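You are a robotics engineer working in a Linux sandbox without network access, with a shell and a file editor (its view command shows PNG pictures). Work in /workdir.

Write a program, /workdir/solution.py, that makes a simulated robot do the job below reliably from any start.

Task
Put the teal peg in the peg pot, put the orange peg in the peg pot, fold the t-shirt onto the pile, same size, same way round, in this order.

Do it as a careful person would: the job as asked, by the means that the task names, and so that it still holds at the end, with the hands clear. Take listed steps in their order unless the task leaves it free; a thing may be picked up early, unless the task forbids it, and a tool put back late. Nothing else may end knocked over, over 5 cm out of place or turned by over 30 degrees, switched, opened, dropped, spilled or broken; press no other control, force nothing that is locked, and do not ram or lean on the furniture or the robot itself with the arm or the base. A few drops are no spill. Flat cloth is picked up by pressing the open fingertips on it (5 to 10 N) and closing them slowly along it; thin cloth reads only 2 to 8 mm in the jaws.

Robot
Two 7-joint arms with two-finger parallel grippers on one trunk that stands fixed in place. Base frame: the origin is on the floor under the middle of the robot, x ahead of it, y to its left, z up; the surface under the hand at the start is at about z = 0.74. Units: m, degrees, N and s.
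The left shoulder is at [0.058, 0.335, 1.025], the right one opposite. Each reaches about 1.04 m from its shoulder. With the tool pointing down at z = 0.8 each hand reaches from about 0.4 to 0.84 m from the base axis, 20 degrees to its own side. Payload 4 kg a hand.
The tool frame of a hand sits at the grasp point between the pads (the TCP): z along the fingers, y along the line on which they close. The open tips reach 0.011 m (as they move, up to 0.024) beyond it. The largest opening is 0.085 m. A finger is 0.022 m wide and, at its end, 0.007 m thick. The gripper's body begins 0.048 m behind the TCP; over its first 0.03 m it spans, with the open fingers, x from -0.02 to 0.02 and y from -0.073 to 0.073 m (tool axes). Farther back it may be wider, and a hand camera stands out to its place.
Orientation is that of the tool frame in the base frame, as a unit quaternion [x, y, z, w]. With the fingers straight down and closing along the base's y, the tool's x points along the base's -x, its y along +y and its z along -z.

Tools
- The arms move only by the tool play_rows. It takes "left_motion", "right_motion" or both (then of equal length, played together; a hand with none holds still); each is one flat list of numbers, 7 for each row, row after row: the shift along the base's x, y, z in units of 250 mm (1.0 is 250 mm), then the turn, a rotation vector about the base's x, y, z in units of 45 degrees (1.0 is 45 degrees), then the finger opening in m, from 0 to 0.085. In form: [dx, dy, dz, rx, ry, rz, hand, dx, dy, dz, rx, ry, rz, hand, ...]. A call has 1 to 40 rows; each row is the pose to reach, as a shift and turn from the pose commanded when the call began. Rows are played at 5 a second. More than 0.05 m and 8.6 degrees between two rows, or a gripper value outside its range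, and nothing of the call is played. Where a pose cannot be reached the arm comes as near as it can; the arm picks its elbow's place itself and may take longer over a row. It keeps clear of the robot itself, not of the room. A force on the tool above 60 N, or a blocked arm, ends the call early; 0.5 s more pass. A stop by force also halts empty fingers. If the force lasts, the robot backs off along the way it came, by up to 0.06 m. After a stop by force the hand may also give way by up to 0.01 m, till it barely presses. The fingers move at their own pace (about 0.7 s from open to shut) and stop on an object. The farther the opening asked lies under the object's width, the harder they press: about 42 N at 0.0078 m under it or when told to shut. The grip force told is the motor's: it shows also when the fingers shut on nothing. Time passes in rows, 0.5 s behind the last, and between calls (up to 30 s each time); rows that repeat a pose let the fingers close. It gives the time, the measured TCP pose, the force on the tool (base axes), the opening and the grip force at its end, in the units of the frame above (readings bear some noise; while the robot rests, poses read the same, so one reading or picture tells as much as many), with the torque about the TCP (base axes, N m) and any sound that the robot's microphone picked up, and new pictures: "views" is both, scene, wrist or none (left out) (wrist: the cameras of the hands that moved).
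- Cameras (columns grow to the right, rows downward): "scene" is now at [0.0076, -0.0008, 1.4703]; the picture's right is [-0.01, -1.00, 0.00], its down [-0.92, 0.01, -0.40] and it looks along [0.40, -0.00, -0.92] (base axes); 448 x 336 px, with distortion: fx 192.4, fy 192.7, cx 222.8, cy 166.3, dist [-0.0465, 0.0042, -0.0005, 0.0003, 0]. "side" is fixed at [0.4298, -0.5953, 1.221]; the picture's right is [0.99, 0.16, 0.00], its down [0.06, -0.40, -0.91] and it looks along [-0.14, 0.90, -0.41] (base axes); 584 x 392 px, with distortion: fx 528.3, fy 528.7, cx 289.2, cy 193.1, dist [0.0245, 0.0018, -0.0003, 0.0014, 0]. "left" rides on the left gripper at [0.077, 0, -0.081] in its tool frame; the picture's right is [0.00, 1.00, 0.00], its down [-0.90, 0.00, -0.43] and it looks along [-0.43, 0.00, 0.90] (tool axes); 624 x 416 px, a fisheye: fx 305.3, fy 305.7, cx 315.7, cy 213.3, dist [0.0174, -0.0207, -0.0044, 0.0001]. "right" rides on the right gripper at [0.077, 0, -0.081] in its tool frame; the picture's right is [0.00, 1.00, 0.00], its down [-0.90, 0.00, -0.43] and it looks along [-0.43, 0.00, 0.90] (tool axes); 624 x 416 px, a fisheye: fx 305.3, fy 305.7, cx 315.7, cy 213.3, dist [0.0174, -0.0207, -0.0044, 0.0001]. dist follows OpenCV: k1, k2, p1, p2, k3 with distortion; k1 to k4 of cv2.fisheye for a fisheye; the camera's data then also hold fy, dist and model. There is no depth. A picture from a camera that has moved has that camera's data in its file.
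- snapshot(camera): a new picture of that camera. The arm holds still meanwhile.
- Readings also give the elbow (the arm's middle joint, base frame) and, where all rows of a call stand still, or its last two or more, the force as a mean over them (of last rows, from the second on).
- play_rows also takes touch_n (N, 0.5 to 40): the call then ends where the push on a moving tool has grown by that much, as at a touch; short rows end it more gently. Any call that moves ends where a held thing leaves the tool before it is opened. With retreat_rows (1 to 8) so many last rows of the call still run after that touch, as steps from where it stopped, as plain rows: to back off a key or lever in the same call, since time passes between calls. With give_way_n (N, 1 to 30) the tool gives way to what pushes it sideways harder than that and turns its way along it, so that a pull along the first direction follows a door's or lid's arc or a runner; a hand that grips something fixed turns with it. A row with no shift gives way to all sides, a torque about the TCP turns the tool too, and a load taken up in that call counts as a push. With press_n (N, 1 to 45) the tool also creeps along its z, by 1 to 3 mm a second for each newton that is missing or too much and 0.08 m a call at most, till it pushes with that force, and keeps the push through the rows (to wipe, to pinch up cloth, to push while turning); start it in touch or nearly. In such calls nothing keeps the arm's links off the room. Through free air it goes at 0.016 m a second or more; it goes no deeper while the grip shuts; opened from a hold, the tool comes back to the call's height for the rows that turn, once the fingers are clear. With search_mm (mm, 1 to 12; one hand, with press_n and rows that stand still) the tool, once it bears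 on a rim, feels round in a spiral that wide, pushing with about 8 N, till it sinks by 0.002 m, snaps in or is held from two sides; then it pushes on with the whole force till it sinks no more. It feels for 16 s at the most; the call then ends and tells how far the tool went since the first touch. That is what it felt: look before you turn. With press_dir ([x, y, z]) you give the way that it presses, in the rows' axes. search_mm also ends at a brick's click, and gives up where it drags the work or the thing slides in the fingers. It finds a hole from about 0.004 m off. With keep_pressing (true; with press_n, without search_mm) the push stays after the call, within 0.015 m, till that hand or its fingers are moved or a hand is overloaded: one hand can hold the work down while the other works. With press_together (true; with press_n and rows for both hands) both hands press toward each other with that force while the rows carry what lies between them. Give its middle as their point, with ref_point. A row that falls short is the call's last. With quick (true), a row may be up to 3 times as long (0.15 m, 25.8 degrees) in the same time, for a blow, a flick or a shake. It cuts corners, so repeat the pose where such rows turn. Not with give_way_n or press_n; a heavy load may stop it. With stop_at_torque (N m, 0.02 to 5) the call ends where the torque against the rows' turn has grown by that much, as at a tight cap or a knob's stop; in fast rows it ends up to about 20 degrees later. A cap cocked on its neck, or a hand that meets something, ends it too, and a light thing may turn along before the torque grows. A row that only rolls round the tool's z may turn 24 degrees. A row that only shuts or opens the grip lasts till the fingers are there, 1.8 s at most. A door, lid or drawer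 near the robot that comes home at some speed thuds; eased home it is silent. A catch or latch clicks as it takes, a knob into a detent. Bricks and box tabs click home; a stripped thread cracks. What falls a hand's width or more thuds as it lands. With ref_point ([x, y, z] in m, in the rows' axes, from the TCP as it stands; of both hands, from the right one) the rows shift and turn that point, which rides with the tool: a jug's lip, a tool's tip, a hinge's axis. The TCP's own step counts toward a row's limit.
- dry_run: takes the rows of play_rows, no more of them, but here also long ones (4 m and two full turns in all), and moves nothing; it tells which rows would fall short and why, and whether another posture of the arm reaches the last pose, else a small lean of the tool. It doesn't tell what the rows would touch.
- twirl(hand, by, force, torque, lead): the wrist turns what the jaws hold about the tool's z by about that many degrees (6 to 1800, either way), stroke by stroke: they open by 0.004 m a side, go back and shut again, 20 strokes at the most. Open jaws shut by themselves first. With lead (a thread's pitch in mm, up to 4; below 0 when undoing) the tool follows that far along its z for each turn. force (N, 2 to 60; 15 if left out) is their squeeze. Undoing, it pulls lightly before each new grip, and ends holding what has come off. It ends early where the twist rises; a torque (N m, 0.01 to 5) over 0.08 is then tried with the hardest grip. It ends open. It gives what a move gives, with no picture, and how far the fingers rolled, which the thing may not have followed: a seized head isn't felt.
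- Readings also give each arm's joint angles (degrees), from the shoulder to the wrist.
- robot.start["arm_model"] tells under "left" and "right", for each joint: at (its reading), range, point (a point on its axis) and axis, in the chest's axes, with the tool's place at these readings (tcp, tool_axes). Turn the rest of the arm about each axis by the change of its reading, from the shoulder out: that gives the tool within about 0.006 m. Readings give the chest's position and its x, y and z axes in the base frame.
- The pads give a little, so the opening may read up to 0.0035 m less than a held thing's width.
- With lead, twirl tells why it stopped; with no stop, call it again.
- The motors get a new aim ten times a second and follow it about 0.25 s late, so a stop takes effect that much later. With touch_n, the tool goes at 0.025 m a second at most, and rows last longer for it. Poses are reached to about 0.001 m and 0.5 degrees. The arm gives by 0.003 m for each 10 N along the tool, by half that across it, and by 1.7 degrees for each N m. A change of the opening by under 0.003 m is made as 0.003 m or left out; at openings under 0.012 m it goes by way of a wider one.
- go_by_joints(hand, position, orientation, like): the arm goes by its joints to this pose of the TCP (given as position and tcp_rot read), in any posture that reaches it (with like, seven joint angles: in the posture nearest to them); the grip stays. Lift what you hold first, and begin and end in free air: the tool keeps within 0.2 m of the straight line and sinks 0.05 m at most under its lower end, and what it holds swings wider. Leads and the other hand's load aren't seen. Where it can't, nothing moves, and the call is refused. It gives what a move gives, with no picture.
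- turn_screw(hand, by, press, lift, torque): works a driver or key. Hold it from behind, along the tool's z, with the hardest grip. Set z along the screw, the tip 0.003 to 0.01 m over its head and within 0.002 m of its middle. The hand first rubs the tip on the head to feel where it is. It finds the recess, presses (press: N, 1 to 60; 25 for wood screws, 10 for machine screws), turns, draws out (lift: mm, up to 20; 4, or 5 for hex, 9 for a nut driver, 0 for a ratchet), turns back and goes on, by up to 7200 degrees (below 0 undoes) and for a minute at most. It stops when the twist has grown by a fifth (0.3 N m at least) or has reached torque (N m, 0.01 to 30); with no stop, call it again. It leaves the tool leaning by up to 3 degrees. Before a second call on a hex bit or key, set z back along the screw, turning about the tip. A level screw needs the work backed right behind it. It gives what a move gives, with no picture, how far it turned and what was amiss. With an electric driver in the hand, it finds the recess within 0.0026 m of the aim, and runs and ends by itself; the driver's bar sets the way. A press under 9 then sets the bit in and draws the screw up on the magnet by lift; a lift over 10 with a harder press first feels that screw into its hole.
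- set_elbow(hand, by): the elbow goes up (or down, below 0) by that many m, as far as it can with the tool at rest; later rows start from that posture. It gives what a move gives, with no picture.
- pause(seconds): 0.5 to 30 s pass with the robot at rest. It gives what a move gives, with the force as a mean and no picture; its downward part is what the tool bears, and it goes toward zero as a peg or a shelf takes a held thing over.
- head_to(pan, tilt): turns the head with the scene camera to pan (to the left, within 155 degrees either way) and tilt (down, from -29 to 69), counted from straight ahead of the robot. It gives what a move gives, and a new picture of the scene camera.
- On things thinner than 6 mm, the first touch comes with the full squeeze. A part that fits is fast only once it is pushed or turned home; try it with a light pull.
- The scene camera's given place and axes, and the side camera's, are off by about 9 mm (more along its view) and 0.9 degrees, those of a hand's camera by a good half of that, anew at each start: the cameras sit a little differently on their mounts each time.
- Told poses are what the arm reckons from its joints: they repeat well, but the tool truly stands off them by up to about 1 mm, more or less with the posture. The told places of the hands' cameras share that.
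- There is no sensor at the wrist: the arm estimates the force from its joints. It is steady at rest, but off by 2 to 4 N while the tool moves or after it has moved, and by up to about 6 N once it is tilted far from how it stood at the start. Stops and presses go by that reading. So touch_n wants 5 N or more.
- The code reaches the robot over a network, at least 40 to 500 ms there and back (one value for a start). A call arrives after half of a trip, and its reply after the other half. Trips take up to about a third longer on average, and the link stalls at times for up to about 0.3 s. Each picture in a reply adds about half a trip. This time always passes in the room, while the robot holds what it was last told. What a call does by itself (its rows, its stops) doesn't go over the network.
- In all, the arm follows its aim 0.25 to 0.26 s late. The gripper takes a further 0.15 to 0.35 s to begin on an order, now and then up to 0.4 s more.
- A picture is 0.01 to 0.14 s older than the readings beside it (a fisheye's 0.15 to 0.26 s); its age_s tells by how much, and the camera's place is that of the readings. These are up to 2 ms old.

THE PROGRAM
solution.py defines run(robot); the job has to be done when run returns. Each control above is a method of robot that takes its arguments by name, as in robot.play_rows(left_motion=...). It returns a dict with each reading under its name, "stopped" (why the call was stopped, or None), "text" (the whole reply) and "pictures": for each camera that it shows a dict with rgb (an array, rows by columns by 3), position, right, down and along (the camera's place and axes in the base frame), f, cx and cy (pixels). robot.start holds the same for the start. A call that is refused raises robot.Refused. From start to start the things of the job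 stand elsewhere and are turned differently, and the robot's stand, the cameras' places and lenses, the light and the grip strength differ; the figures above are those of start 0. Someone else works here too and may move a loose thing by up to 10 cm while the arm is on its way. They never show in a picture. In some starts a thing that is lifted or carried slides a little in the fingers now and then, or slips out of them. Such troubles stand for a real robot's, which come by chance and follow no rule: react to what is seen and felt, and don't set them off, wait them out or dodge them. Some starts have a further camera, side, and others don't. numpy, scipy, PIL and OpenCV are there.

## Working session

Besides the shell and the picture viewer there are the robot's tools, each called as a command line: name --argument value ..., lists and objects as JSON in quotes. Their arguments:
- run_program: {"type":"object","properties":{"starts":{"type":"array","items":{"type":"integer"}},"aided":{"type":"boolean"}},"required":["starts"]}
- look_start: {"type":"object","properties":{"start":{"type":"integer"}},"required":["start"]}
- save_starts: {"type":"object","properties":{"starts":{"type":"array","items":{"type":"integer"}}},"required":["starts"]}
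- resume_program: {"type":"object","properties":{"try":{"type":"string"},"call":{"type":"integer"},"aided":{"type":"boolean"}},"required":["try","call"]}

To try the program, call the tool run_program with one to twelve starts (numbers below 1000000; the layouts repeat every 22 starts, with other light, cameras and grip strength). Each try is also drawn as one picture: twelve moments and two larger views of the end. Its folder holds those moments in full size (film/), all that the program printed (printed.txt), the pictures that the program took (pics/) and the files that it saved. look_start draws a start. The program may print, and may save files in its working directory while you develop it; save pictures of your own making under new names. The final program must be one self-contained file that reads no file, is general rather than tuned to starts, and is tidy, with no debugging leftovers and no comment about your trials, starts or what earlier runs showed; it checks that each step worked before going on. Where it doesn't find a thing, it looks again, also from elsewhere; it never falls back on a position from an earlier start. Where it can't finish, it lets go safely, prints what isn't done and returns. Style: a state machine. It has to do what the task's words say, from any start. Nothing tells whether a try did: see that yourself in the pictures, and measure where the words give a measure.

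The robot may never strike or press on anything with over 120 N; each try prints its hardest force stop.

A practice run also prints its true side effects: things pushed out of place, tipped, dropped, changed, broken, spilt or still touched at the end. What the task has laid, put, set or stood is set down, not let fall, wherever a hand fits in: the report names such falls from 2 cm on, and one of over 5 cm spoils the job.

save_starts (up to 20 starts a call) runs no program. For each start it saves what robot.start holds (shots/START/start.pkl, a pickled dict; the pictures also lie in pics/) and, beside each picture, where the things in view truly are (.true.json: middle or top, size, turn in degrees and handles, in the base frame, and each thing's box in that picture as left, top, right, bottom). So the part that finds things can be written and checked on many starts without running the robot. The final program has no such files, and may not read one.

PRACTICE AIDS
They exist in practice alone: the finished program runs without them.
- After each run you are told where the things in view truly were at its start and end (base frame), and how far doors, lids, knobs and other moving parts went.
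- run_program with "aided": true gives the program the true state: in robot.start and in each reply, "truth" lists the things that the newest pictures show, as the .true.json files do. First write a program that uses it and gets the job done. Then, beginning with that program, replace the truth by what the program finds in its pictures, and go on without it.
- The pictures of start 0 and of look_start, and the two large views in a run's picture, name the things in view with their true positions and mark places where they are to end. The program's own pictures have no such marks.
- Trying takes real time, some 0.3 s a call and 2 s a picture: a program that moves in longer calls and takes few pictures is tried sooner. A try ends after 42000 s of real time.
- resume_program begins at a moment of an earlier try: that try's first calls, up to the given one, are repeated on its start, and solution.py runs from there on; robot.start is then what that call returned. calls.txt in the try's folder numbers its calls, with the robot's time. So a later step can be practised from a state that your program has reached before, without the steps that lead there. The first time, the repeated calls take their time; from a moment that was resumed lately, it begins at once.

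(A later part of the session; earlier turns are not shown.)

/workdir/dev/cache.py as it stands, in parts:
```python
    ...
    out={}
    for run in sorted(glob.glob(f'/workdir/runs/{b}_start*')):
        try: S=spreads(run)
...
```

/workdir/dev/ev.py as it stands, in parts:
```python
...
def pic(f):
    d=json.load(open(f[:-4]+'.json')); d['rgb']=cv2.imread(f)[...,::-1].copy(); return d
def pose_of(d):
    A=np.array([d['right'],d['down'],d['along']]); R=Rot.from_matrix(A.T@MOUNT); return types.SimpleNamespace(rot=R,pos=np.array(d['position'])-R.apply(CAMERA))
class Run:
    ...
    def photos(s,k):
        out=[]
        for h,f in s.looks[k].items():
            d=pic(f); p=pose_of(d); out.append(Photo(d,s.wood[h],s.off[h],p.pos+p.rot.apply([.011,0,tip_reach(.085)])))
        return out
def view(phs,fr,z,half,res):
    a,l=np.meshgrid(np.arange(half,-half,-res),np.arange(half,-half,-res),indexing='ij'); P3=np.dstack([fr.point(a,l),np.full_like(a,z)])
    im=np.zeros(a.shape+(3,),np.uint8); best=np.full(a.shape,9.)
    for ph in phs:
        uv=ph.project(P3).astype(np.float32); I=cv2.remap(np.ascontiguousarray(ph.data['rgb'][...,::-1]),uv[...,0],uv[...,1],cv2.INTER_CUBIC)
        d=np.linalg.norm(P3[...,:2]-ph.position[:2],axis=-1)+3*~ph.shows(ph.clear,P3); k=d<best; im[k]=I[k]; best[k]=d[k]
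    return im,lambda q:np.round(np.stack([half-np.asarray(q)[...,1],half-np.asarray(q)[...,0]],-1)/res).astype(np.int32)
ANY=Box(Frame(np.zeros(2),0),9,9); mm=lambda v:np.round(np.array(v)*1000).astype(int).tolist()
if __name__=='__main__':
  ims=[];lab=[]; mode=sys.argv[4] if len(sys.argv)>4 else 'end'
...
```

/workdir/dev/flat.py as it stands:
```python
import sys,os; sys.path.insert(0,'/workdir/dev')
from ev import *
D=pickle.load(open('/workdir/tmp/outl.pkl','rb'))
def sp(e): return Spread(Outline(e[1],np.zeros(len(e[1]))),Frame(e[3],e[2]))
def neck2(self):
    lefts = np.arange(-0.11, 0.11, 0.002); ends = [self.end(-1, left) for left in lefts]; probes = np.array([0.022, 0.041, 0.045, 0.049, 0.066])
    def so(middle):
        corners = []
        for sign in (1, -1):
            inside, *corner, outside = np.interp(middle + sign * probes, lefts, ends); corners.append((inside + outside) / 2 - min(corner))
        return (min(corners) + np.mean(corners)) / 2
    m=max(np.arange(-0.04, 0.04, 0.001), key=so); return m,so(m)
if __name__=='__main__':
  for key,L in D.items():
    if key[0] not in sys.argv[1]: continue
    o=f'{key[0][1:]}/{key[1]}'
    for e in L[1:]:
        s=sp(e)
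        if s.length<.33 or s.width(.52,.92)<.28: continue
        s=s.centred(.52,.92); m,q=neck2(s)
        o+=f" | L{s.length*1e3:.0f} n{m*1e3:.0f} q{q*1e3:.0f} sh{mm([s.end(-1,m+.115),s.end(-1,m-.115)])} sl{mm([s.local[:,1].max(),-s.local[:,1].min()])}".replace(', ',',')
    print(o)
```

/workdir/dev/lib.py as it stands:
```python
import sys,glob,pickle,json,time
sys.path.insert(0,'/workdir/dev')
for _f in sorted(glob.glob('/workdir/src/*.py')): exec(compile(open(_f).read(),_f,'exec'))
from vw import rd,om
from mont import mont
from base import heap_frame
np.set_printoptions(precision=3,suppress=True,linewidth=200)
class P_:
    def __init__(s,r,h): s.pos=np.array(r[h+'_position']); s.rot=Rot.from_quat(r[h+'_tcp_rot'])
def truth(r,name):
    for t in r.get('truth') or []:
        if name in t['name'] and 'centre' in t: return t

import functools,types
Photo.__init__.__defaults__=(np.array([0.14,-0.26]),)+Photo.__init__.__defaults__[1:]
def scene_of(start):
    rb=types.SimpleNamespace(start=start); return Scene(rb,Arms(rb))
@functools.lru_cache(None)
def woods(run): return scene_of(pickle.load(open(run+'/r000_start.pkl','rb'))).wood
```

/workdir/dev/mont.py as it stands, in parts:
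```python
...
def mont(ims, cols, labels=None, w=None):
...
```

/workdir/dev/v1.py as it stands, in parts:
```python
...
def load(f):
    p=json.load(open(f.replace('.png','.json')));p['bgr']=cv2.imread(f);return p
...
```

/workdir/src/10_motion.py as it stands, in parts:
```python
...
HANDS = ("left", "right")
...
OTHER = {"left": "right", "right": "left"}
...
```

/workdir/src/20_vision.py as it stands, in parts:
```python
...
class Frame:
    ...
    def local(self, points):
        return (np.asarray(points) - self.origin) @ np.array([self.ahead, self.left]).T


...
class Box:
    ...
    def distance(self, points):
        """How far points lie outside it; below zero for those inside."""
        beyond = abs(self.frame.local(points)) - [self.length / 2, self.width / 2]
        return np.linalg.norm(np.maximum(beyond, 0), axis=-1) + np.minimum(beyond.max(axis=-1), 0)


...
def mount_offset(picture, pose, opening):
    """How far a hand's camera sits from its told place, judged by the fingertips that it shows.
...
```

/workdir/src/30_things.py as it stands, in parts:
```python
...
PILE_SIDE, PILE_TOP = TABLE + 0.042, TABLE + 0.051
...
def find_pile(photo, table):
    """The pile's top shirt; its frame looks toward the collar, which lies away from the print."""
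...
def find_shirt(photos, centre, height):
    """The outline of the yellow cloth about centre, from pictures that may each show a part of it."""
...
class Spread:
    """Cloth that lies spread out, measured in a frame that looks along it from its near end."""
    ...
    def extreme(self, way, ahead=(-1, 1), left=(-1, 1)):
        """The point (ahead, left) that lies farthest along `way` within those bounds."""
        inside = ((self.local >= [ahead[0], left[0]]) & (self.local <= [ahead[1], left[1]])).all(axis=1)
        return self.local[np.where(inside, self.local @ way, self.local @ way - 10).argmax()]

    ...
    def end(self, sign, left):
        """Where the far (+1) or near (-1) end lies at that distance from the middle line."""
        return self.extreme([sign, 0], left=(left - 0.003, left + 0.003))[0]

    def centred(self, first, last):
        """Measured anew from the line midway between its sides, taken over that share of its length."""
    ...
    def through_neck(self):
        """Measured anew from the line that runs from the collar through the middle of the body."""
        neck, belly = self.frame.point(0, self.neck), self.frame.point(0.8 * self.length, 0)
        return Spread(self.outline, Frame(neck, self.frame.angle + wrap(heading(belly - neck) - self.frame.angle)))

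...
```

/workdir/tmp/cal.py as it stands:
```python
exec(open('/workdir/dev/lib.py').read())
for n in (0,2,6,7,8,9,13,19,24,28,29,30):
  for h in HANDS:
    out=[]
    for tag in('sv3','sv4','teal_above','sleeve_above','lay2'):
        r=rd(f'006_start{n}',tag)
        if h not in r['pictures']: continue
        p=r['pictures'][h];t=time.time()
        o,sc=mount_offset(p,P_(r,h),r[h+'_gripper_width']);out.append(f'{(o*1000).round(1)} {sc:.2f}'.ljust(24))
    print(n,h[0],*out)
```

```bash
cd /workdir; cat src/*.py > solution.py; cut -c1-220 runs/027_start228/log.txt | sed -n 1,70p
```

```text
== survey
1 [+39] survey rest<overview play_rows n2 t18.8  | l [0.35, 0.52, 1.061] F[0.3, 1.2, 0.1] w0.0852 j[-36, 6, -3, 98, 1, 77, 0] | r [0.349, -0.52, 1.06] F[-1.1, -0.5, 0.1] w0.0852 j[-27, 5, 7, 98, 0, 76, 1]
2 [+43] survey head_photo<overview head_to n0 t20.1  | l [0.35, 0.52, 1.061] F[0.2, 1.4, 0.2] w0.0852 j[-36, 6, -3, 98, 1, 77, 0] | r [0.349, -0.52, 1.06] F[-1.0, -0.5, 0.0] w0.0852 j[-27, 5, 7, 98, 0, 76, 1]
3 [+50] survey look<close_in play_rows n6 t22.4  | r [0.52, -0.511, 1.064] F[-1.6, -0.2, -0.3] w0.0852 j[-23, 26, -3, 70, 1, 84, -1]
    search pile {'origin': [0.5513, -0.5183], 'angle': -14.0} 0.217 0.18
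4 [+57] survey rest<make_way_for play_rows n5 t25.5  | r [0.35, -0.52, 1.06] F[-0.7, 0.1, -0.2] w0.0852 j[-32, 6, 2, 98, 0, 76, 1]
5 [+66] survey look<close_in play_rows n10 t29.0  | l [0.478, 0.239, 0.962] F[-0.4, 1.4, -0.3] w0.0852 j[-1, 22, -18, 96, 8, 62, -7]
    search pot {'origin': [0.542, 0.2456], 'angle': 99.9} 0.125 0.105
== put_teal_peg
6 [+74] put_teal_peg look<close_in play_rows n6 t32.3  | l [0.334, 0.192, 0.909] F[-0.8, 1.1, -0.5] w0.0852 j[6, 13, -25, 122, 8, 46, -8]
    search teal {'origin': [0.3801, 0.1873], 'angle': -6.6} 0.081 0.025
    PEG [0.3801 0.1873] -6.6 0.0805 0.025
7 [+79] put_teal_peg take_peg<take play_rows n5 t34.6  | l [0.381, 0.187, 0.801] F[-0.8, 1.4, 0.2] w0.0364 j[14, 31, -13, 123, 14, 28, -32]
8 [+84] put_teal_peg take_peg<take play_rows n4 t36.5  | l [0.38, 0.187, 0.772] F[-0.3, 0.0, 0.2] w0.0364 j[16, 35, -10, 124, 16, 23, -33]
9 [+86] put_teal_peg take_peg<take play_rows n1 t37.9  | l [0.38, 0.187, 0.772] F[-0.3, 0.2, 0.3] w0.0184 j[16, 35, -10, 124, 16, 22, -33]
10 [+91] put_teal_peg take_peg<take play_rows n3 t39.3  | l [0.38, 0.187, 0.872] F[0.5, 0.7, -0.6] w0.0184 j[10, 22, -19, 118, 10, 42, -28]
11 [+96] put_teal_peg set_peg<put_peg play_rows n5 t41.2  | l [0.539, 0.266, 0.827] F[0.1, 0.9, 0.2] w0.0184 j[1, 39, -10, 96, 9, 46, -25]
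12 [+104] put_teal_peg set_peg<put_peg play_rows n6 t44.6 stopped in row 6 (left hand): the force on the tool changed by as much as was asked; the commanded pose now lies on the row's line, as far along as the tool got |
     ! stopped in row 6 (left hand): the force on the tool changed by as much as was asked; the commanded pose now lies on the row's line, as far along as the tool got
13 [+108] put_teal_peg let_go<set_peg play_rows n1 t46.0  | l [0.539, 0.265, 0.776] F[-0.4, -0.2, -0.9] w0.0272 j[2, 44, -9, 98, 10, 39, -26]
14 [+111] put_teal_peg let_go<set_peg play_rows n3 t47.4  | l [0.539, 0.265, 0.875] F[-0.5, 0.7, -0.5] w0.0272 j[1, 34, -10, 93, 8, 53, -24]
15 [+115] put_teal_peg look<close_in play_rows n5 t49.1  | l [0.511, 0.251, 0.961] F[-0.6, 1.0, -1.4] w0.0848 j[-1, 26, -16, 91, 8, 65, -7]
    search pot {'origin': [0.5409, 0.2455], 'angle': 100.0} 0.125 0.105
== put_orange_peg
16 [+120] put_orange_peg look<close_in play_rows n5 t51.5  | l [0.389, 0.227, 0.908] F[-0.4, 1.4, -0.3] w0.0852 j[2, 17, -20, 116, 8, 48, -8]
    search orange {'origin': [0.4407, 0.2285], 'angle': -86.5} 0.08 0.023
    PEG [0.4407 0.2285] -86.5 0.0799 0.023
17 [+128] put_orange_peg take_peg<take play_rows n16 t56.0  | l [0.441, 0.228, 0.801] F[0.0, 0.6, 0.5] w0.036 j[19, 33, 6, 115, -7, 32, -101]
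18 [+131] put_orange_peg take_peg<take play_rows n4 t57.9  | l [0.441, 0.229, 0.771] F[-0.2, 0.0, -0.2] w0.036 j[18, 37, 5, 117, -8, 27, -100]
19 [+135] put_orange_peg take_peg<take play_rows n1 t59.3  | l [0.441, 0.229, 0.771] F[0.8, 0.6, 0.5] w0.0176 j[18, 37, 5, 117, -8, 27, -100]
20 [+139] put_orange_peg take_peg<take play_rows n3 t60.8  | l [0.44, 0.229, 0.871] F[-0.4, 0.6, -1.3] w0.0176 j[21, 25, 9, 112, -6, 44, -103]
21 [+148] put_orange_peg set_peg<put_peg play_rows n12 t64.0  | l [0.545, 0.226, 0.826] F[0.0, 1.8, 0.2] w0.0176 j[4, 40, -13, 93, 11, 48, -31]
22 [+154] put_orange_peg set_peg<put_peg play_rows n6 t66.1 stopped in row 4 (left hand): the force on the tool changed by as much as was asked; the commanded pose now lies on the row's line, as far along as the tool got
     ! stopped in row 4 (left hand): the force on the tool changed by as much as was asked; the commanded pose now lies on the row's line, as far along as the tool got
23 [+157] put_orange_peg set_peg<put_peg play_rows n2 t67.3  | l [0.544, 0.226, 0.866] F[-0.2, 1.6, -0.4] w0.0176 j[4, 36, -13, 91, 10, 53, -30]
24 [+164] put_orange_peg look<close_in play_rows n6 t69.2  | l [0.509, 0.251, 0.962] F[0.1, 0.6, 0.5] w0.0176 j[-4, 26, -20, 91, 9, 64, -8]
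    search pot {'origin': [0.5406, 0.2455], 'angle': 99.9} 0.125 0.105
25 [+168] put_orange_peg set_peg<put_peg play_rows n4 t71.1  | l [0.537, 0.225, 0.826] F[-0.9, 0.8, -0.3] w0.0176 j[5, 39, -11, 95, 10, 46, -30]
26 [+174] put_orange_peg set_peg<put_peg play_rows n6 t73.3 stopped in row 4 (left hand): the force on the tool changed by as much as was asked; the commanded pose now lies on the row's line, as far along as the tool got
     ! stopped in row 4 (left hand): the force on the tool changed by as much as was asked; the commanded pose now lies on the row's line, as far along as the tool got
27 [+177] put_orange_peg set_peg<put_peg play_rows n2 t74.5  | l [0.536, 0.225, 0.867] F[1.0, 1.3, -0.1] w0.0176 j[5, 35, -12, 93, 9, 52, -30]
28 [+183] put_orange_peg look<close_in play_rows n6 t76.4  | l [0.509, 0.252, 0.962] F[0.2, 0.0, -0.4] w0.0176 j[-2, 25, -18, 92, 9, 64, -8]
    search pot {'origin': [0.5403, 0.2454], 'angle': 99.7} 0.125 0.104
29 [+189] put_orange_peg set_peg<put_peg play_rows n4 t78.9  | l [0.55, 0.228, 0.827] F[0.9, 0.3, -0.3] w0.0176 j[4, 40, -12, 93, 11, 48, -30]
30 [+196] put_orange_peg set_peg<put_peg play_rows n6 t81.8 stopped in row 6 (left hand): the force on the tool changed by as much as was asked; the commanded pose now lies on the row's line, as far along as the tool got
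     ! stopped in row 6 (left hand): the force on the tool changed by as much as was asked; the commanded pose now lies on the row's line, as far along as the tool got
31 [+201] put_orange_peg let_go<set_peg play_rows n1 t83.9  | l [0.55, 0.228, 0.785] F[0.4, 2.2, -0.7] w0.0264 j[5, 44, -10, 94, 11, 42, -31]
32 [+204] put_orange_peg let_go<set_peg play_rows n3 t85.3  | l [0.55, 0.228, 0.885] F[-0.1, 1.4, -1.3] w0.0264 j[4, 35, -12, 89, 9, 56, -29]
33 [+208] put_orange_peg look<close_in play_rows n5 t87.0  | l [0.509, 0.251, 0.961] F[0.5, 0.6, -0.3] w0.0852 j[-2, 26, -18, 91, 9, 64, -8]
    search pot {'origin': [0.5409, 0.2454], 'angle': 100.1} 0.125 0.105
34 [+214] put_orange_peg look<close_in play_rows n5 t89.5  | l [0.388, 0.243, 1.02] F[0.6, 0.1, -0.2] w0.0852 j[-4, 7, -22, 104, 3, 69, -3]
```

```bash
cd /workdir; cat src/20_vision.py; cat dev/cal.py | head -40; ls shots | wc -l
```

```text
# ---------------------------------------------------------------- pictures

TABLE = 0.74

# A tint is log(red / green) and log(blue / green). Wood has about this one, give or take a camera's cast.
WOOD, MOST_CAST = np.array([0.14, -0.26]), 0.16

# Colours by their tints, counted from that of the table's wood.
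COLOURS = {
    "wood": lambda r, b: (abs(r) < 0.075) & (abs(b) < 0.09),
    "yellow": lambda r, b: (b < -0.24) & (r > -0.2) & (r < 0.06 - 0.2 * b),
    "orange": lambda r, b: (b < -0.14) & (r > 0.08 - 0.25 * b) & (r < 0.32 - 0.6 * b),
    "red": lambda r, b: (r > 0.3) & (b > 0.1),
    "teal": lambda r, b: (r < -0.5) & (b > 0.12) & (b < 0.2 - 0.25 * r),
    "blue": lambda r, b: (r < -0.3) & (b > 0.42) & (r > -0.9),
    "slate": lambda r, b: (abs(r + 0.27) < 0.08) & (abs(b - 0.36) < 0.07),
}


@dataclass(frozen=True, eq=False)
class Frame:
    """Level axes: `ahead` points along the angle and `left` a quarter turn further."""
    origin: np.ndarray
    angle: float

    @property
    def ahead(self):
        return unit(self.angle)

    @property
    def left(self):
        return unit(self.angle + 90)

    def point(self, ahead, left):
        return self.origin + np.multiply.outer(ahead, self.ahead) + np.multiply.outer(left, self.left)

    def local(self, points):
        return (np.asarray(points) - self.origin) @ np.array([self.ahead, self.left]).T


@dataclass(frozen=True, eq=False)
class Box:
    """A level rectangle, whose length lies along its frame."""
    frame: Frame
    length: float
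    width: float

    @property
    def centre(self):
        return self.frame.origin

    def distance(self, points):
        """How far points lie outside it; below zero for those inside."""
        beyond = abs(self.frame.local(points)) - [self.length / 2, self.width / 2]
        return np.linalg.norm(np.maximum(beyond, 0), axis=-1) + np.minimum(beyond.max(axis=-1), 0)


class Outline:
    """The closed border of a patch in the base frame, as evenly spaced points."""
    SPACING = 0.001

    def __init__(self, points, hidden):
        ring = np.vstack([points, points[:1]])
        way = np.concatenate([[0], np.cumsum(np.linalg.norm(np.diff(ring, axis=0), axis=1))])
        steps = np.linspace(0, way[-1], max(8, int(way[-1] / self.SPACING)), endpoint=False)
        self.points = np.stack([np.interp(steps, way, ring[:, k]) for k in (0, 1)], -1)
        self.hidden = np.interp(steps, way[:-1], hidden) > 0.5
        self.polygon = self.points.astype(np.float32)
        moments = cv2.moments(self.polygon * 1000)
        self.area = moments["m00"] / 1e6
        self.centre = np.array([moments["m10"], moments["m01"]]) / max(moments["m00"], 1e-9) / 1000

    def holds(self, point):
        return cv2.pointPolygonTest(self.polygon, (float(point[0]), float(point[1])), False) > 0

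    def box(self, angle):
        """The box around it that lies along angle."""
        frame = Frame(self.centre, angle)
        local = frame.local(self.points)
        low, high = local.min(axis=0), local.max(axis=0)
        return Box(Frame(frame.point(*(low + high) / 2), angle), *(high - low))

    def tightest_box(self):
        angle = cv2.minAreaRect(self.polygon)[2]
        return max(self.box(angle), self.box(angle + 90), key=lambda box: box.length)

    def long_axis(self):
        moments = cv2.moments(cv2.convexHull(self.polygon * 1000))
        return math.degrees(math.atan2(2 * moments["mu11"], moments["mu20"] - moments["mu02"])) / 2


class Photo:
    """A picture and its camera.

    wood is about the tint in which this camera shows the table. offset corrects the
    camera's place, in the picture's axes. From the row that shows the point
    `fingertips` downward, a hand's picture counts as hidden.
    """

    def __init__(self, picture, wood=WOOD, offset=np.zeros(3), fingertips=None):
        self.data = picture
        self.axes = np.array([picture["right"], picture["down"], picture["along"]], float)
        self.position = np.array(picture["position"]) + offset @ self.axes
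        self.rgb = cv2.GaussianBlur(picture["rgb"].astype(np.float32), (0, 0), 0.7)
        logs = np.log(self.rgb + 4)
        self.raw_tint = logs[..., [0, 2]] - logs[..., [1]]
        self.bright = self.rgb[..., 1] > 70
        for spread in (0.08, 0.06, 0.05):
            near = (np.linalg.norm(self.raw_tint - wood, axis=-1) < spread) & self.bright
            if near.sum() > 500:
                wood = np.median(self.raw_tint[near], axis=0)
        self.tint = np.moveaxis(self.raw_tint - wood, -1, 0)
        self.lit = self.rgb.max(axis=-1) > 40
        rows, columns = np.indices(self.lit.shape)
        self.clear = np.ones_like(self.lit)
        if fingertips is not None:
            self.clear = ((np.hypot(columns - picture["cx"], rows - picture["cy"]) < 1.03 * picture["f"])
                          & (rows < self.project(fingertips)[1] - 5))

    def project(self, points):
        """The pixels at which points of the base frame show."""
        x, y, z = np.moveaxis((np.asarray(points, float) - self.position) @ self.axes.T, -1, 0)
        k = self.data["dist"]
        if self.data["model"] == "fisheye":
            radius = np.hypot(x, y) + 1e-12
            angle = np.minimum(np.arctan2(radius, z), 1.5)
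            scale = angle * np.polyval([*k[::-1], 1], angle ** 2) / radius
            u, v = x * scale, y * scale
        else:
            x, y = x / np.maximum(z, 1e-3), y / np.maximum(z, 1e-3)
            square = np.minimum(x * x + y * y, 4.0)
            scale = np.polyval([k[4], k[1], k[0], 1], square)
            u = x * scale + 2 * k[2] * x * y + k[3] * (square + 2 * x * x)
            v = y * scale + 2 * k[3] * x * y + k[2] * (square + 2 * y * y)
        return np.stack([self.data["f"] * u + self.data["cx"], self.data["fy"] * v + self.data["cy"]], -1)

    def ground(self, pixels, height):
        """Where the lines of sight through pixels meet the level plane at that height."""
        data = self.data
        lens = np.array([[data["f"], 0, data["cx"]], [0, data["fy"], data["cy"]], [0, 0, 1]], float)
        undistort = cv2.fisheye.undistortPoints if data["model"] == "fisheye" else cv2.undistortPoints
        flat = undistort(np.asarray(pixels, float).reshape(-1, 1, 2), lens, np.array(data["dist"], float))[:, 0]
        rays = np.column_stack([np.clip(flat, -10, 10), np.ones(len(flat))]) @ self.axes
        return self.position[:2] + rays[:, :2] * ((height - self.position[2]) / np.minimum(rays[:, 2:], -0.2))

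    def mask(self, *colours):
        return self.lit & np.any([COLOURS[colour](*self.tint) for colour in colours], axis=0)

    def outlines(self, colour, height, join=3, trim=1):
        """The patches of a colour, laid on the level plane at that height; the largest first."""
        mask = cv2.morphologyEx((self.mask(colour) & self.clear).astype(np.uint8), cv2.MORPH_CLOSE, disc(join))
        mask = cv2.morphologyEx(mask, cv2.MORPH_OPEN, disc(trim))
        return trace(mask, self.clear, lambda pixels: self.ground(pixels, height))

    def sample(self, layer, points):
        pixels = self.project(points).astype(np.float32)
        return cv2.remap(layer.astype(np.float32), pixels[..., 0], pixels[..., 1], cv2.INTER_LINEAR)

    def shows(self, mask, points):
        return self.sample(mask, points) > 0.5

    def wood_tint(self, points):
        """The commonest tint at these points among those that wood can have."""
        tints = self.sample(self.raw_tint, points)[self.shows(self.bright, points)]
        tints = np.vstack([WOOD, tints[np.linalg.norm(tints - WOOD, axis=1) < MOST_CAST]])
        alike = np.linalg.norm(tints[:, None] - tints[::5], axis=-1) < 0.04
        return np.median(tints[alike[:, alike.sum(axis=0).argmax()]], axis=0)


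def level_grid(centre, half, count, height):
    """A square of points about centre; the rows run along x."""
    steps = np.linspace(-half, half, count)
    x, y = np.meshgrid(centre[0] + steps, centre[1] + steps)
    return np.dstack([x, y, np.full_like(x, height)])


def trace(mask, clear, to_ground):
    """The outlines of a mask's patches; where they border on what isn't clear, they are hidden."""
    blind = cv2.dilate((~clear).astype(np.uint8), disc(5), borderType=cv2.BORDER_CONSTANT, borderValue=1)
    fine = cv2.resize(mask.astype(np.uint8) * 255, None, fx=3, fy=3, interpolation=cv2.INTER_LINEAR) > 100
    found = []
    for border in cv2.findContours(fine.astype(np.uint8), cv2.RETR_EXTERNAL, cv2.CHAIN_APPROX_NONE)[0]:
        if len(border) >= 16:
            columns, rows = border[:, 0].T
            cells = ndimage.gaussian_filter1d((border[:, 0] - 1) / 3, 2, axis=0, mode="wrap")
            found.append(Outline(to_ground(cells), blind[rows // 3, columns // 3]))
    return sorted(found, key=lambda outline: -outline.area)


def disc(size):
    return cv2.getStructuringElement(cv2.MORPH_ELLIPSE, (size, size))


def mount_offset(picture, pose, opening):
    """How far a hand's camera sits from its told place, judged by the fingertips that it shows.

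    Also gives how clearly the faintest edge of the fingertips stands out from what lies behind.
    """
    photo = Photo(picture)
    tip, front = tip_reach(opening), FINGER_WIDTH / 2
    edges = []
    for side in (1, -1):
        inner, outer = side * opening / 2, side * (opening / 2 + FINGER_THICKNESS)
        corners = np.array([[front, outer, tip - 0.008], [front, outer, tip], [front, inner, tip],
                            [-front, inner, tip], [-front, inner, tip - 0.015]])[::side]
        edges += [np.linspace(a, b, 8)[1:-1] for a, b in zip(corners, corners[1:])]
    points = pose.pos + pose.rot.apply(np.concatenate(edges)).reshape(len(edges), -1, 3)
    along = np.diff(photo.project(points[:, [0, -1]]), axis=1)
    outward = along[..., ::-1] * [-1, 1] / np.linalg.norm(along, axis=-1, keepdims=True)
    light = np.log(photo.rgb[..., 0] + 30)

    def contrast(offsets, gap):
        pixels = photo.project(points - (offsets @ photo.axes)[..., None, None, :])
        outside, inside = (ndimage.map_coordinates(light, np.moveaxis((pixels + s * outward)[..., ::-1], -1, 0),
                                                   order=1, mode="nearest") for s in (gap, -gap))
        return np.clip(outside - inside, -0.4, 0.6).mean(axis=-1)

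    best = np.zeros(3)
    for span, count, gap in ((0.016, 33, 3.0), (0.002, 11, 2.0), (0.0006, 7, 1.2)):
        steps = np.linspace(-span, span, count)
        offsets = best + np.stack(np.meshgrid(steps, steps, steps), -1).reshape(-1, 3)
        best = offsets[contrast(offsets, gap).mean(axis=-1).argmax()]
    return best, contrast(best, 3.0).min()
import sys; sys.path.insert(0,'/workdir/dev')
from ev import *
import re
for d in sorted(glob.glob('/workdir/runs/019_start*')+glob.glob('/workdir/runs/016_start*')):
    off=pickle.load(open(d+'/offsets.pkl','rb')); L=open(d+'/log.txt').read()
    m=re.search(r'search pot (\{.*\}) (\S+) (\S+)',L); f=eval(m.group(1)); p=re.search(r'search pile (\{.*\}) (\S+) (\S+)',L)
    T=[t for r in sorted(glob.glob(d+'/r*survey.pkl')) for t in pickle.load(open(r,'rb')).get('truth',[]) if t['name']=='peg pot' and 'middle' in t]
    print(d[-12:],'L',mm(off['left']),'R',mm(off['right']),'pot',m.group(2),m.group(3),'err',mm(np.array(f['origin'])-T[-1]['middle'][:2]) if T else '','pile',p.group(2),p.group(3))
R=Run('019',313)
for k in [k for k in R.looks if 'left' in R.looks[k]][:9]:
    d=pic(R.looks[k]['left']); o,c=mount_offset(d,pose_of(d),.085); print(k,mm(o),round(c,2))
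41
```

```bash
cd /workdir; python - <<'E'
import sys; sys.path.insert(0,'/workdir/dev')
from ev import *
R=Run('025',228)
for h in HANDS:
    for k in [k for k in R.looks if h in R.looks[k]][:12]:
        d=pic(R.looks[k][h]); o,c=mount_offset(d,pose_of(d),.085); print(h,k,np.round(o*1e3,1),round(c,2))
E
python -c "
import pickle;print(pickle.load(open('/workdir/runs/027_start228/offsets.pkl','rb')))"
```

```text
left 0 [ 6.2 -7.6  6.8] 0.18
left 10 [ 6.6 -8.   6. ] -0.15
left 11 [ 8.6 -9.6  1.4] -0.2
left 18 [ 8.6 -9.6  1.4] -0.23
left 24 [ 8.6 -9.8  0.8] -0.2
left 31 [ 8.6 -9.6  1.4] -0.25
left 37 [ 8.6 -9.6  1.4] -0.22
left 49 [ 6.4 -7.8  6.4] -0.29
left 50 [ 8.6 -9.6  1.2] 0.02
left 61 [ 11.6 -18.6  16.6] 0.02
left 67 [ 11.6 -18.2  15.2] -0.1
left 73 [ 6.4 -8.   5.8] -0.31
right 0 [ 2.  -0.4 -3.2] 0.35
right 7 [ 2.2 -0.4 -3.2] 0.45
right 77 [ 0.  -2.  -8.8] -0.03
right 88 [ 2.2 -0.6 -6.8] 0.39
right 98 [ 2.2 -0.6 -6.2] 0.34
right 107 [ 2.2 -0.6 -7. ] 0.43
right 122 [ 2.2 -0.6 -3.2] 0.54
right 138 [ 2.2 -0.6 -3.4] 0.5
right 145 [ 2.2 -0.6 -6.4] 0.32
right 147 [ 2.2 -0.6 -6.6] 0.55
right 158 [ 2.2 -0.4 -3. ] 0.52
{'left': array([0., 0., 0.]), 'right': array([ 0.0028, -0.0006, -0.0028])}
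```

```bash
cd /workdir; cat > dev/cal2.py <<'E'
import sys; sys.path.insert(0,'/workdir/dev')
from ev import *
from multiprocessing import Pool
def one(d):
    out={}
    for h in HANDS:
        fs=sorted(glob.glob(d+f'/pics/*_{h}.png')); both_=[f for f in fs[1:] if os.path.exists(f.replace(h,OTHER[h]))]
        use=fs[:3 if h=='left' else 2]+both_[:2]
        out[h]=[(os.path.basename(f)[:3],*mount_offset(pic(f),pose_of(pic(f)),.085)) for f in use]
    return d,out
if __name__=='__main__':
    ds=sorted(sum([glob.glob(f'/workdir/runs/{b}_start*') for b in sys.argv[1].split(',')],[]))
    with Pool(2) as p:
        for d,o in p.imap(one,ds):
            print(d[-3:],*[h[0].upper()+' '+' '.join(f'{c:.2f}'.replace('0.','.')+str(mm(x)).replace(', ',',') for k,x,c in o[h]) for h in HANDS],sep=' | ')
E
time python dev/cal2.py 024,025
```

```text
212 | L .44[2,1,2] .18[2,1,2] .02[2,1,2] | R .42[-1,2,-3]
213 | L .52[2,-4,-5] .15[2,-4,-5] .45[2,-4,-5] -.00[2,-3,-5] .37[2,-4,-8] | R .05[7,1,6] .47[7,1,7] -.04[7,1,6] .53[7,1,2]
214 | L .39[1,0,8] .27[1,0,8] .18[1,0,8] .14[1,0,8] .29[1,0,5] | R -.06[4,4,5] .24[4,4,5] -.07[4,6,5] .27[4,4,5]
215 | L .55[1,-3,4] -.17[1,-4,4] -.19[3,-5,-1] .05[1,-4,0] .38[1,-4,0] | R .15[-1,2,7] .40[0,1,7] -.07[0,2,7] .36[0,1,4]
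216 | L .42[-2,-3,1] -.01[0,-4,-5] .03[-2,-3,0] .45[-2,-3,1] .33[-2,-3,1] | R .33[0,2,-1] .23[0,2,-1] .31[0,2,-1] .28[0,2,-2]
217 | L .16[4,-2,3] .41[4,-2,2] -.01[6,-4,-3] .34[4,-2,3] .49[4,-2,3] | R .48[-4,-7,0] .50[-4,-7,-1] .16[-4,-7,-5] .24[-4,-7,0]
218 | L .59[-4,0,-2] .45[-4,0,-2] .13[-2,-1,-8] .11[-4,0,-2] .47[-4,0,-5] | R -.03[-2,1,7] .40[-1,1,7] -.08[-1,1,3] .24[-1,1,4]
219 | L .40[5,4,-3] .18[4,4,-2] .03[5,4,-3] -.00[5,4,-4] .39[5,4,-6] | R .32[-1,0,-4] -.01[-4,-1,-11] .03[-1,0,-5] .44[-1,0,-4]
220 | L .42[1,4,11] .21[1,5,11] -.02[11,0,-15] .22[1,4,8] .31[1,4,11] | R .40[-2,-4,-6] .09[-2,-4,-7] .35[-2,-4,-10] .34[-2,-4,-6]
221 | L .01[0,-3,-4] .11[-3,-1,2] -.04[0,-2,-5] .12[-3,-1,2] .38[-3,-1,2] | R .29[-5,3,0] .52[-5,3,0] -.18[-5,2,-2] .24[-6,3,-4]
222 | L .59[-2,1,-10] .32[-2,1,-10] -.15[0,0,-16] .27[-2,1,-10] .53[-2,1,-10] | R .55[3,3,6] .03[3,2,5] .07[6,1,0] .07[3,3,6]
223 | L .33[-3,0,-5] .34[-3,-1,-5] -.00[-1,-2,-11] .42[-3,-1,-9] .49[-3,-1,-5] | R .22[3,-4,-6] .08[3,-4,-6] .29[3,-5,-10] .42[3,-5,-5]
224 | L -.21[-3,1,7] .38[-3,1,7] -.22[-1,0,2] .11[-3,1,4] .42[-3,2,7] | R .28[-2,4,-2] .17[-2,4,-2] -.06[-2,5,-2] .43[-2,4,-2]
225 | L .00[10,1,4] .20[7,2,10] .00[10,0,4] .10[7,3,9] .34[7,2,10] | R .37[-2,2,4] .08[-2,2,4] .22[-2,3,4] .41[-2,3,4]
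226 | L -.00[-4,0,7] .15[-5,1,12] .08[-5,1,12] .11[-6,2,11] .30[-6,2,11] | R .31[4,1,10] .35[4,1,10] .21[4,2,9] .26[4,1,6]
227 | L .46[-4,2,3] -.02[-4,2,2] -.01[0,0,-10] .20[-4,2,-2] .51[-4,2,-1] | R .50[-1,3,1] .01[0,3,0] -.19[0,3,1] .24[-1,3,1]
228 | L .18[6,-8,7] -.15[7,-8,6] -.20[9,-10,1] .00[6,-8,3] .30[6,-8,3] | R .35[2,0,-3] .45[2,0,-3] .39[2,-1,-7] .34[2,-1,-6]
229 | L .04[1,0,10] -.06[1,0,9] .11[3,-1,4] -.00[0,-1,5] .04[0,0,9] | R -.01[4,-1,1] .16[4,-1,1] .02[7,-3,-9] .34[4,-1,2]
230 | L .02[4,-9,-7] .16[1,-7,-1] -.01[1,-14,-5] .13[1,-7,-1] .41[1,-8,-5] | R .02[0,1,5] .05[0,1,5] .02[2,0,-4] .31[0,1,2]
231 | L .38[2,1,-11] .21[2,1,-11] -.00[4,0,-17] .50[2,1,-11] .45[2,1,-12] | R .33[-3,-1,-7] .12[-3,-1,-7] .40[-3,-1,-7] .22[-3,-1,-7]
232 | L .59[1,-2,3] -.21[2,-2,2] -.12[4,-3,-3] .06[1,-2,-1] .44[1,-2,3] | R .06[1,-1,-7] .56[1,0,-7] .10[3,-2,-13] .34[1,0,-7]
233 | L .31[4,-3,6] -.01[3,-3,5] -.03[8,-5,-6] .05[3,-2,5] .32[3,-2,6] | R .44[2,-3,1] -.01[0,-4,-6] -.05[2,-3,-4] .24[2,-3,1]
real	0m27.890s
user	0m48.510s
sys	0m4.980s
```

```bash
cd /workdir; cat dev/sleeves.py | head -40; python - <<'E'
import pickle
D=pickle.load(open('/workdir/tmp/outl.pkl','rb'))
from collections import Counter
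print(Counter(k[0] for k in D))
E
ls old; for b in 017 019 020 021 022 023 024; do f=$(ls runs/${b}_start*/solution.py | head -1); echo $b $(grep -c . $f) $(grep -h "^FANNING\|^SIDE_ROUNDING\|surplus / 2, -" $f | tr '\n' ' '); done
```

```text
# close-ups of a sleeve through the two-handed looks
import sys,re; sys.path.insert(0,'/workdir/dev')
from flat import *
ims=[];lab=[]
for b,n,side in eval(sys.argv[1]):
    R=Run(b,n); L=D[b,n]; row=[]
    for i,e in enumerate(L):
        s=sp(e)
        if i and (s.length<.33 or s.width(.52,.92)<.28): continue
        p=s.frame.point(*s.extreme([0,side]))-side*s.frame.left*.04
        ph=[q for q,h in zip(R.photos(e[0]),R.looks[e[0]]) if SIDE[h]==side]
        row.append((view(ph,Frame(p,s.frame.angle),.748,.09,.00057)[0],f'{n} {side} #{i}'))
    row=row[:4]+[(row[0][0]*0,'')]*(4-len(row))
    ims+=[r[0] for r in row]; lab+=[r[1] for r in row]
cv2.imwrite('/workdir/tmp/a.png',mont(ims,4,lab))
Counter({'013': 12, '014': 12, '016': 12, '017': 12, '019': 12, '022': 12, '023': 12, '024': 11, '025': 10})
foot_014.py
solution_017.py
solution_024.py
src_009
src_012
src_013
src_014
src_016
src_017
src_019
src_022
src_023
src_024
src_1
017 1205 FANNING = 0.007 self.folding.fold_side(self.shirt, "right", line - np.clip(surplus / 2, -0.005, 0.012), 0.022)
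019 1357 SIDE_ROUNDING, END_ROUNDING = 0.005, 0.015 FANNING = 0.006 self.folding.fold_side(self.shirt, "right", line - np.clip(surplus / 2, -0.005, 0.012), 0.022)
020 1369 SIDE_ROUNDING, END_ROUNDING = 0.005, 0.015 FANNING = 0.006 self.folding.fold_side(self.shirt, "right", line - np.clip(surplus / 2, -0.005, 0.012), 0.022)
021 1369 SIDE_ROUNDING, END_ROUNDING = 0.005, 0.015 FANNING = 0.006 self.folding.fold_side(self.shirt, "right", line - np.clip(surplus / 2, -0.005, 0.012), 0.022)
022 1363 SIDE_ROUNDING, END_ROUNDING = 0.003, 0.015 FANNING = 0.005 self.folding.fold_side(self.shirt, "right", line - np.clip(surplus / 2, -0.005, 0.012), 0.022)
023 1364 SIDE_ROUNDING, END_ROUNDING = 0.003, 0.015 FANNING = 0.005 self.folding.fold_side(self.shirt, "right", line - np.clip(surplus / 2, -0.005, 0.012), 0.022)
024 1246 SIDE_ROUNDING, END_ROUNDING = 0.003, 0.015 FANNING = 0.005 self.folding.fold_side(self.shirt, "right", line - np.clip(surplus / 2, -0.005, 0.012), 0.022)
```

```bash
cd /workdir; cat > dev/reg.py <<'E'
import sys,os; sys.path.insert(0,'/workdir/dev')
from flat import *
rows={1:[],-1:[]}
for key,L in D.items():
    if key[0] not in '019,022,023,024,025': continue
    S=[sp(e) for e in L]
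    pk=[i for i,s in enumerate(S) if i and s.length<.3 and s.span<.27]
    if not pk: continue
    i=pk[0]; flat=S[i-3].centred(.52,.92).through_neck(); f=flat.frame
    if flat.span<.35: continue
    one,two=(Spread(S[k].outline,f) for k in (i-2,i-1))
    line=.085+(.001 if key[0]=='019' else 0)
    sur=np.median([one.side(1,a) for a in np.linspace(.06,.4,9)])-line
    for side,s,after,ln in ((1,flat,one,line),(-1,one,two,line-np.clip(sur/2,-.005,.012))):
        sl=s.extreme([-.2,side],ahead=(.08,.14))[0]-.015; reach=s.side(side,sl)
        top=np.mean([after.side(side,a) for a in (.06,.1,.16)]); hem=np.mean([after.side(side,a) for a in (.3,.35,.4)])
        if side==1: top2=np.mean([two.side(1,a) for a in (.06,.1,.16)]); hem2=np.mean([two.side(1,a) for a in (.3,.35,.4)])
        else: top2=np.mean([two.side(1,a)-one.side(1,a) for a in (.06,.1,.16)]); hem2=np.mean([two.side(1,a)-one.side(1,a) for a in (.3,.35,.4)])
        rows[side].append((key,np.array([top-ln,hem-ln,reach,sl,(side*s.local[:,1]).max(),s.side(side,.22),s.side(side,.4),s.end(-1,side*.115),s.end(-1,side*.16),top2,hem2,s.side(side,.06)])*1e3))
names='top hem reach sl ext pit hemw sh115 sh160 top2 hem2 s06'.split()
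for side in rows:
    X=np.array([r[1] for r in rows[side]]); print('side',side,len(X)); print(' mean',dict(zip(names,X.mean(0).round(1)))); print(' sd',X.std(0).round(1))
    for t in (0,1):
        y=X[:,t]; ok=abs(y-np.median(y))<20
        print(' ',names[t],'sd',y[ok].std().round(1),{n:(round(np.polyfit(X[ok,j],y[ok],1)[0],2),round(np.corrcoef(X[ok,j],y[ok])[0,1],2)) for j,n in enumerate(names) if j>1})
    for cols in ([2],[2,5],[2,3],[4,5],[2,8],[2,5,11]):
        y=X[:,0]; ok=abs(y-np.median(y))<20; A=np.c_[np.ones(ok.sum()),X[ok][:,cols]-X[ok][:,cols].mean(0)]; c=np.linalg.lstsq(A,y[ok],rcond=None)[0]; print('   ',[names[j] for j in cols],c.round(2),(y[ok]-A@c).std().round(1))
pickle.dump(rows,open('/workdir/tmp/reg.pkl','wb'))
E
python dev/reg.py 2>&1 | sed 's/np.float64//g'
```

```text
side 1 56
 mean {'top': (0.9), 'hem': (-4.2), 'reach': (210.6), 'sl': (102.0), 'ext': (219.7), 'pit': (161.5), 'hemw': (160.5), 'sh115': (32.4), 'sh160': (46.1), 'top2': (85.2), 'hem2': (82.7), 's06': (179.9)}
 sd [ 5.9  6.3 18.4 15.2 16.5  3.8  3.2  4.7  4.8  6.9  5.5  8.6]
  top sd 5.9 {'reach': ((-0.07), (-0.22)), 'sl': ((-0.01), (-0.02)), 'ext': ((-0.08), (-0.23)), 'pit': ((0.16), (0.11)), 'hemw': ((-0.15), (-0.08)), 'sh115': ((-0.07), (-0.05)), 'sh160': ((0.15), (0.12)), 'top2': ((0.74), (0.87)), 'hem2': ((0.42), (0.39)), 's06': ((-0.2), (-0.3))}
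  hem sd 6.3 {'reach': ((-0.04), (-0.11)), 'sl': ((0.02), (0.05)), 'ext': ((-0.04), (-0.11)), 'pit': ((-0.06), (-0.04)), 'hemw': ((-0.26), (-0.13)), 'sh115': ((-0.17), (-0.12)), 'sh160': ((0.03), (0.03)), 'top2': ((0.1), (0.1)), 'hem2': ((0.48), (0.42)), 's06': ((-0.09), (-0.13))}
    ['reach'] [ 0.89 -0.07] 5.7
    ['reach', 'pit'] [ 0.89 -0.08  0.26] 5.6
    ['reach', 'sl'] [ 0.89 -0.07  0.01] 5.7
    ['ext', 'pit'] [ 0.89 -0.1   0.29] 5.6
    ['reach', 'sh160'] [ 0.89 -0.07  0.11] 5.7
    ['reach', 'pit', 's06'] [ 0.89 -0.03  0.35 -0.22] 5.4
side -1 56
 mean {'top': (-1.6), 'hem': (-3.1), 'reach': (208.8), 'sl': (112.7), 'ext': (218.2), 'pit': (156.0), 'hemw': (152.8), 'sh115': (35.9), 'sh160': (54.2), 'top2': (-0.9), 'hem2': (1.8), 's06': (169.1)}
 sd [ 8.6  6.9 15.5 11.4 15.6  5.3  6.8  4.8  7.5  3.4  6.4  8.7]
  top sd 6.4 {'reach': ((-0.16), (-0.38)), 'sl': ((-0.02), (-0.04)), 'ext': ((-0.15), (-0.37)), 'pit': ((-0.15), (-0.13)), 'hemw': ((0.13), (0.13)), 'sh115': ((-0.15), (-0.11)), 'sh160': ((0.07), (0.08)), 'top2': ((0.33), (0.12)), 'hem2': ((0.1), (0.1)), 's06': ((-0.09), (-0.12))}
  hem sd 6.9 {'reach': ((-0.09), (-0.21)), 'sl': ((-0.06), (-0.1)), 'ext': ((-0.09), (-0.2)), 'pit': ((-0.24), (-0.18)), 'hemw': ((-0.06), (-0.06)), 'sh115': ((0.18), (0.12)), 'sh160': ((0.3), (0.33)), 'top2': ((-0.53), (-0.26)), 'hem2': ((-0.53), (-0.49)), 's06': ((-0.16), (-0.2))}
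    ['reach'] [-0.51 -0.16] 5.9
    ['reach', 'pit'] [-0.51 -0.16 -0.03] 5.9
    ['reach', 'sl'] [-0.51 -0.16 -0.03] 5.9
    ['ext', 'pit'] [-0.51 -0.15 -0.02] 6.0
    ['reach', 'sh160'] [-0.51 -0.19 -0.13] 5.9
    ['reach', 'pit', 's06'] [-0.51 -0.2  -0.07  0.13] 5.9
```

```bash
cd /workdir; cat > dev/tops.py <<'E'
# collar end of the shirt on the pile, contrast raised
import sys; sys.path.insert(0,'/workdir/dev')
from ev import *
from multiprocessing import Pool
def one(key):
    R=Run(*key); two=[k for k in R.looks if k and len(R.looks[k])==2]; pile=None
    if not two: return None
    for k in [k for k in R.looks if k>two[-1] and 'right' in R.looks[k]]:
        phs=R.photos(k); o=pile and find_shirt(phs,pile.centre,PILE_TOP+.012)
        if o and pile.distance(o.centre)<0:
            im,px=view(phs,pile.frame,.803,.135,.001)
            g=cv2.cvtColor(im,cv2.COLOR_BGR2LAB).astype(np.float32); L=g[...,0]; L[:]=np.clip(165+(L-cv2.GaussianBlur(L,(0,0),20))*2,0,255); im=cv2.cvtColor(g.astype(np.uint8),cv2.COLOR_LAB2BGR)
            for x in range(35,240,20): cv2.line(im,(x,0),(x,8 if x!=135 else 16),(0,0,255),1)
            return im
        pile=find_pile(phs[0],ANY) or pile
if __name__=='__main__':
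    keys=[(b,int(d.split('start')[-1])) for b in sys.argv[1].split(',') for d in sorted(glob.glob(f'/workdir/runs/{b}_start*'))]
    with Pool(2) as p: out=[(im,f'{k[1]} L{k[1]%22}') for k,im in zip(keys,p.map(one,keys)) if im is not None]
    cv2.imwrite('/workdir/tmp/a.png',mont([o[0] for o in out],6,[o[1] for o in out]))
E
python dev/tops.py 022,023
```

```text
(no output)
```

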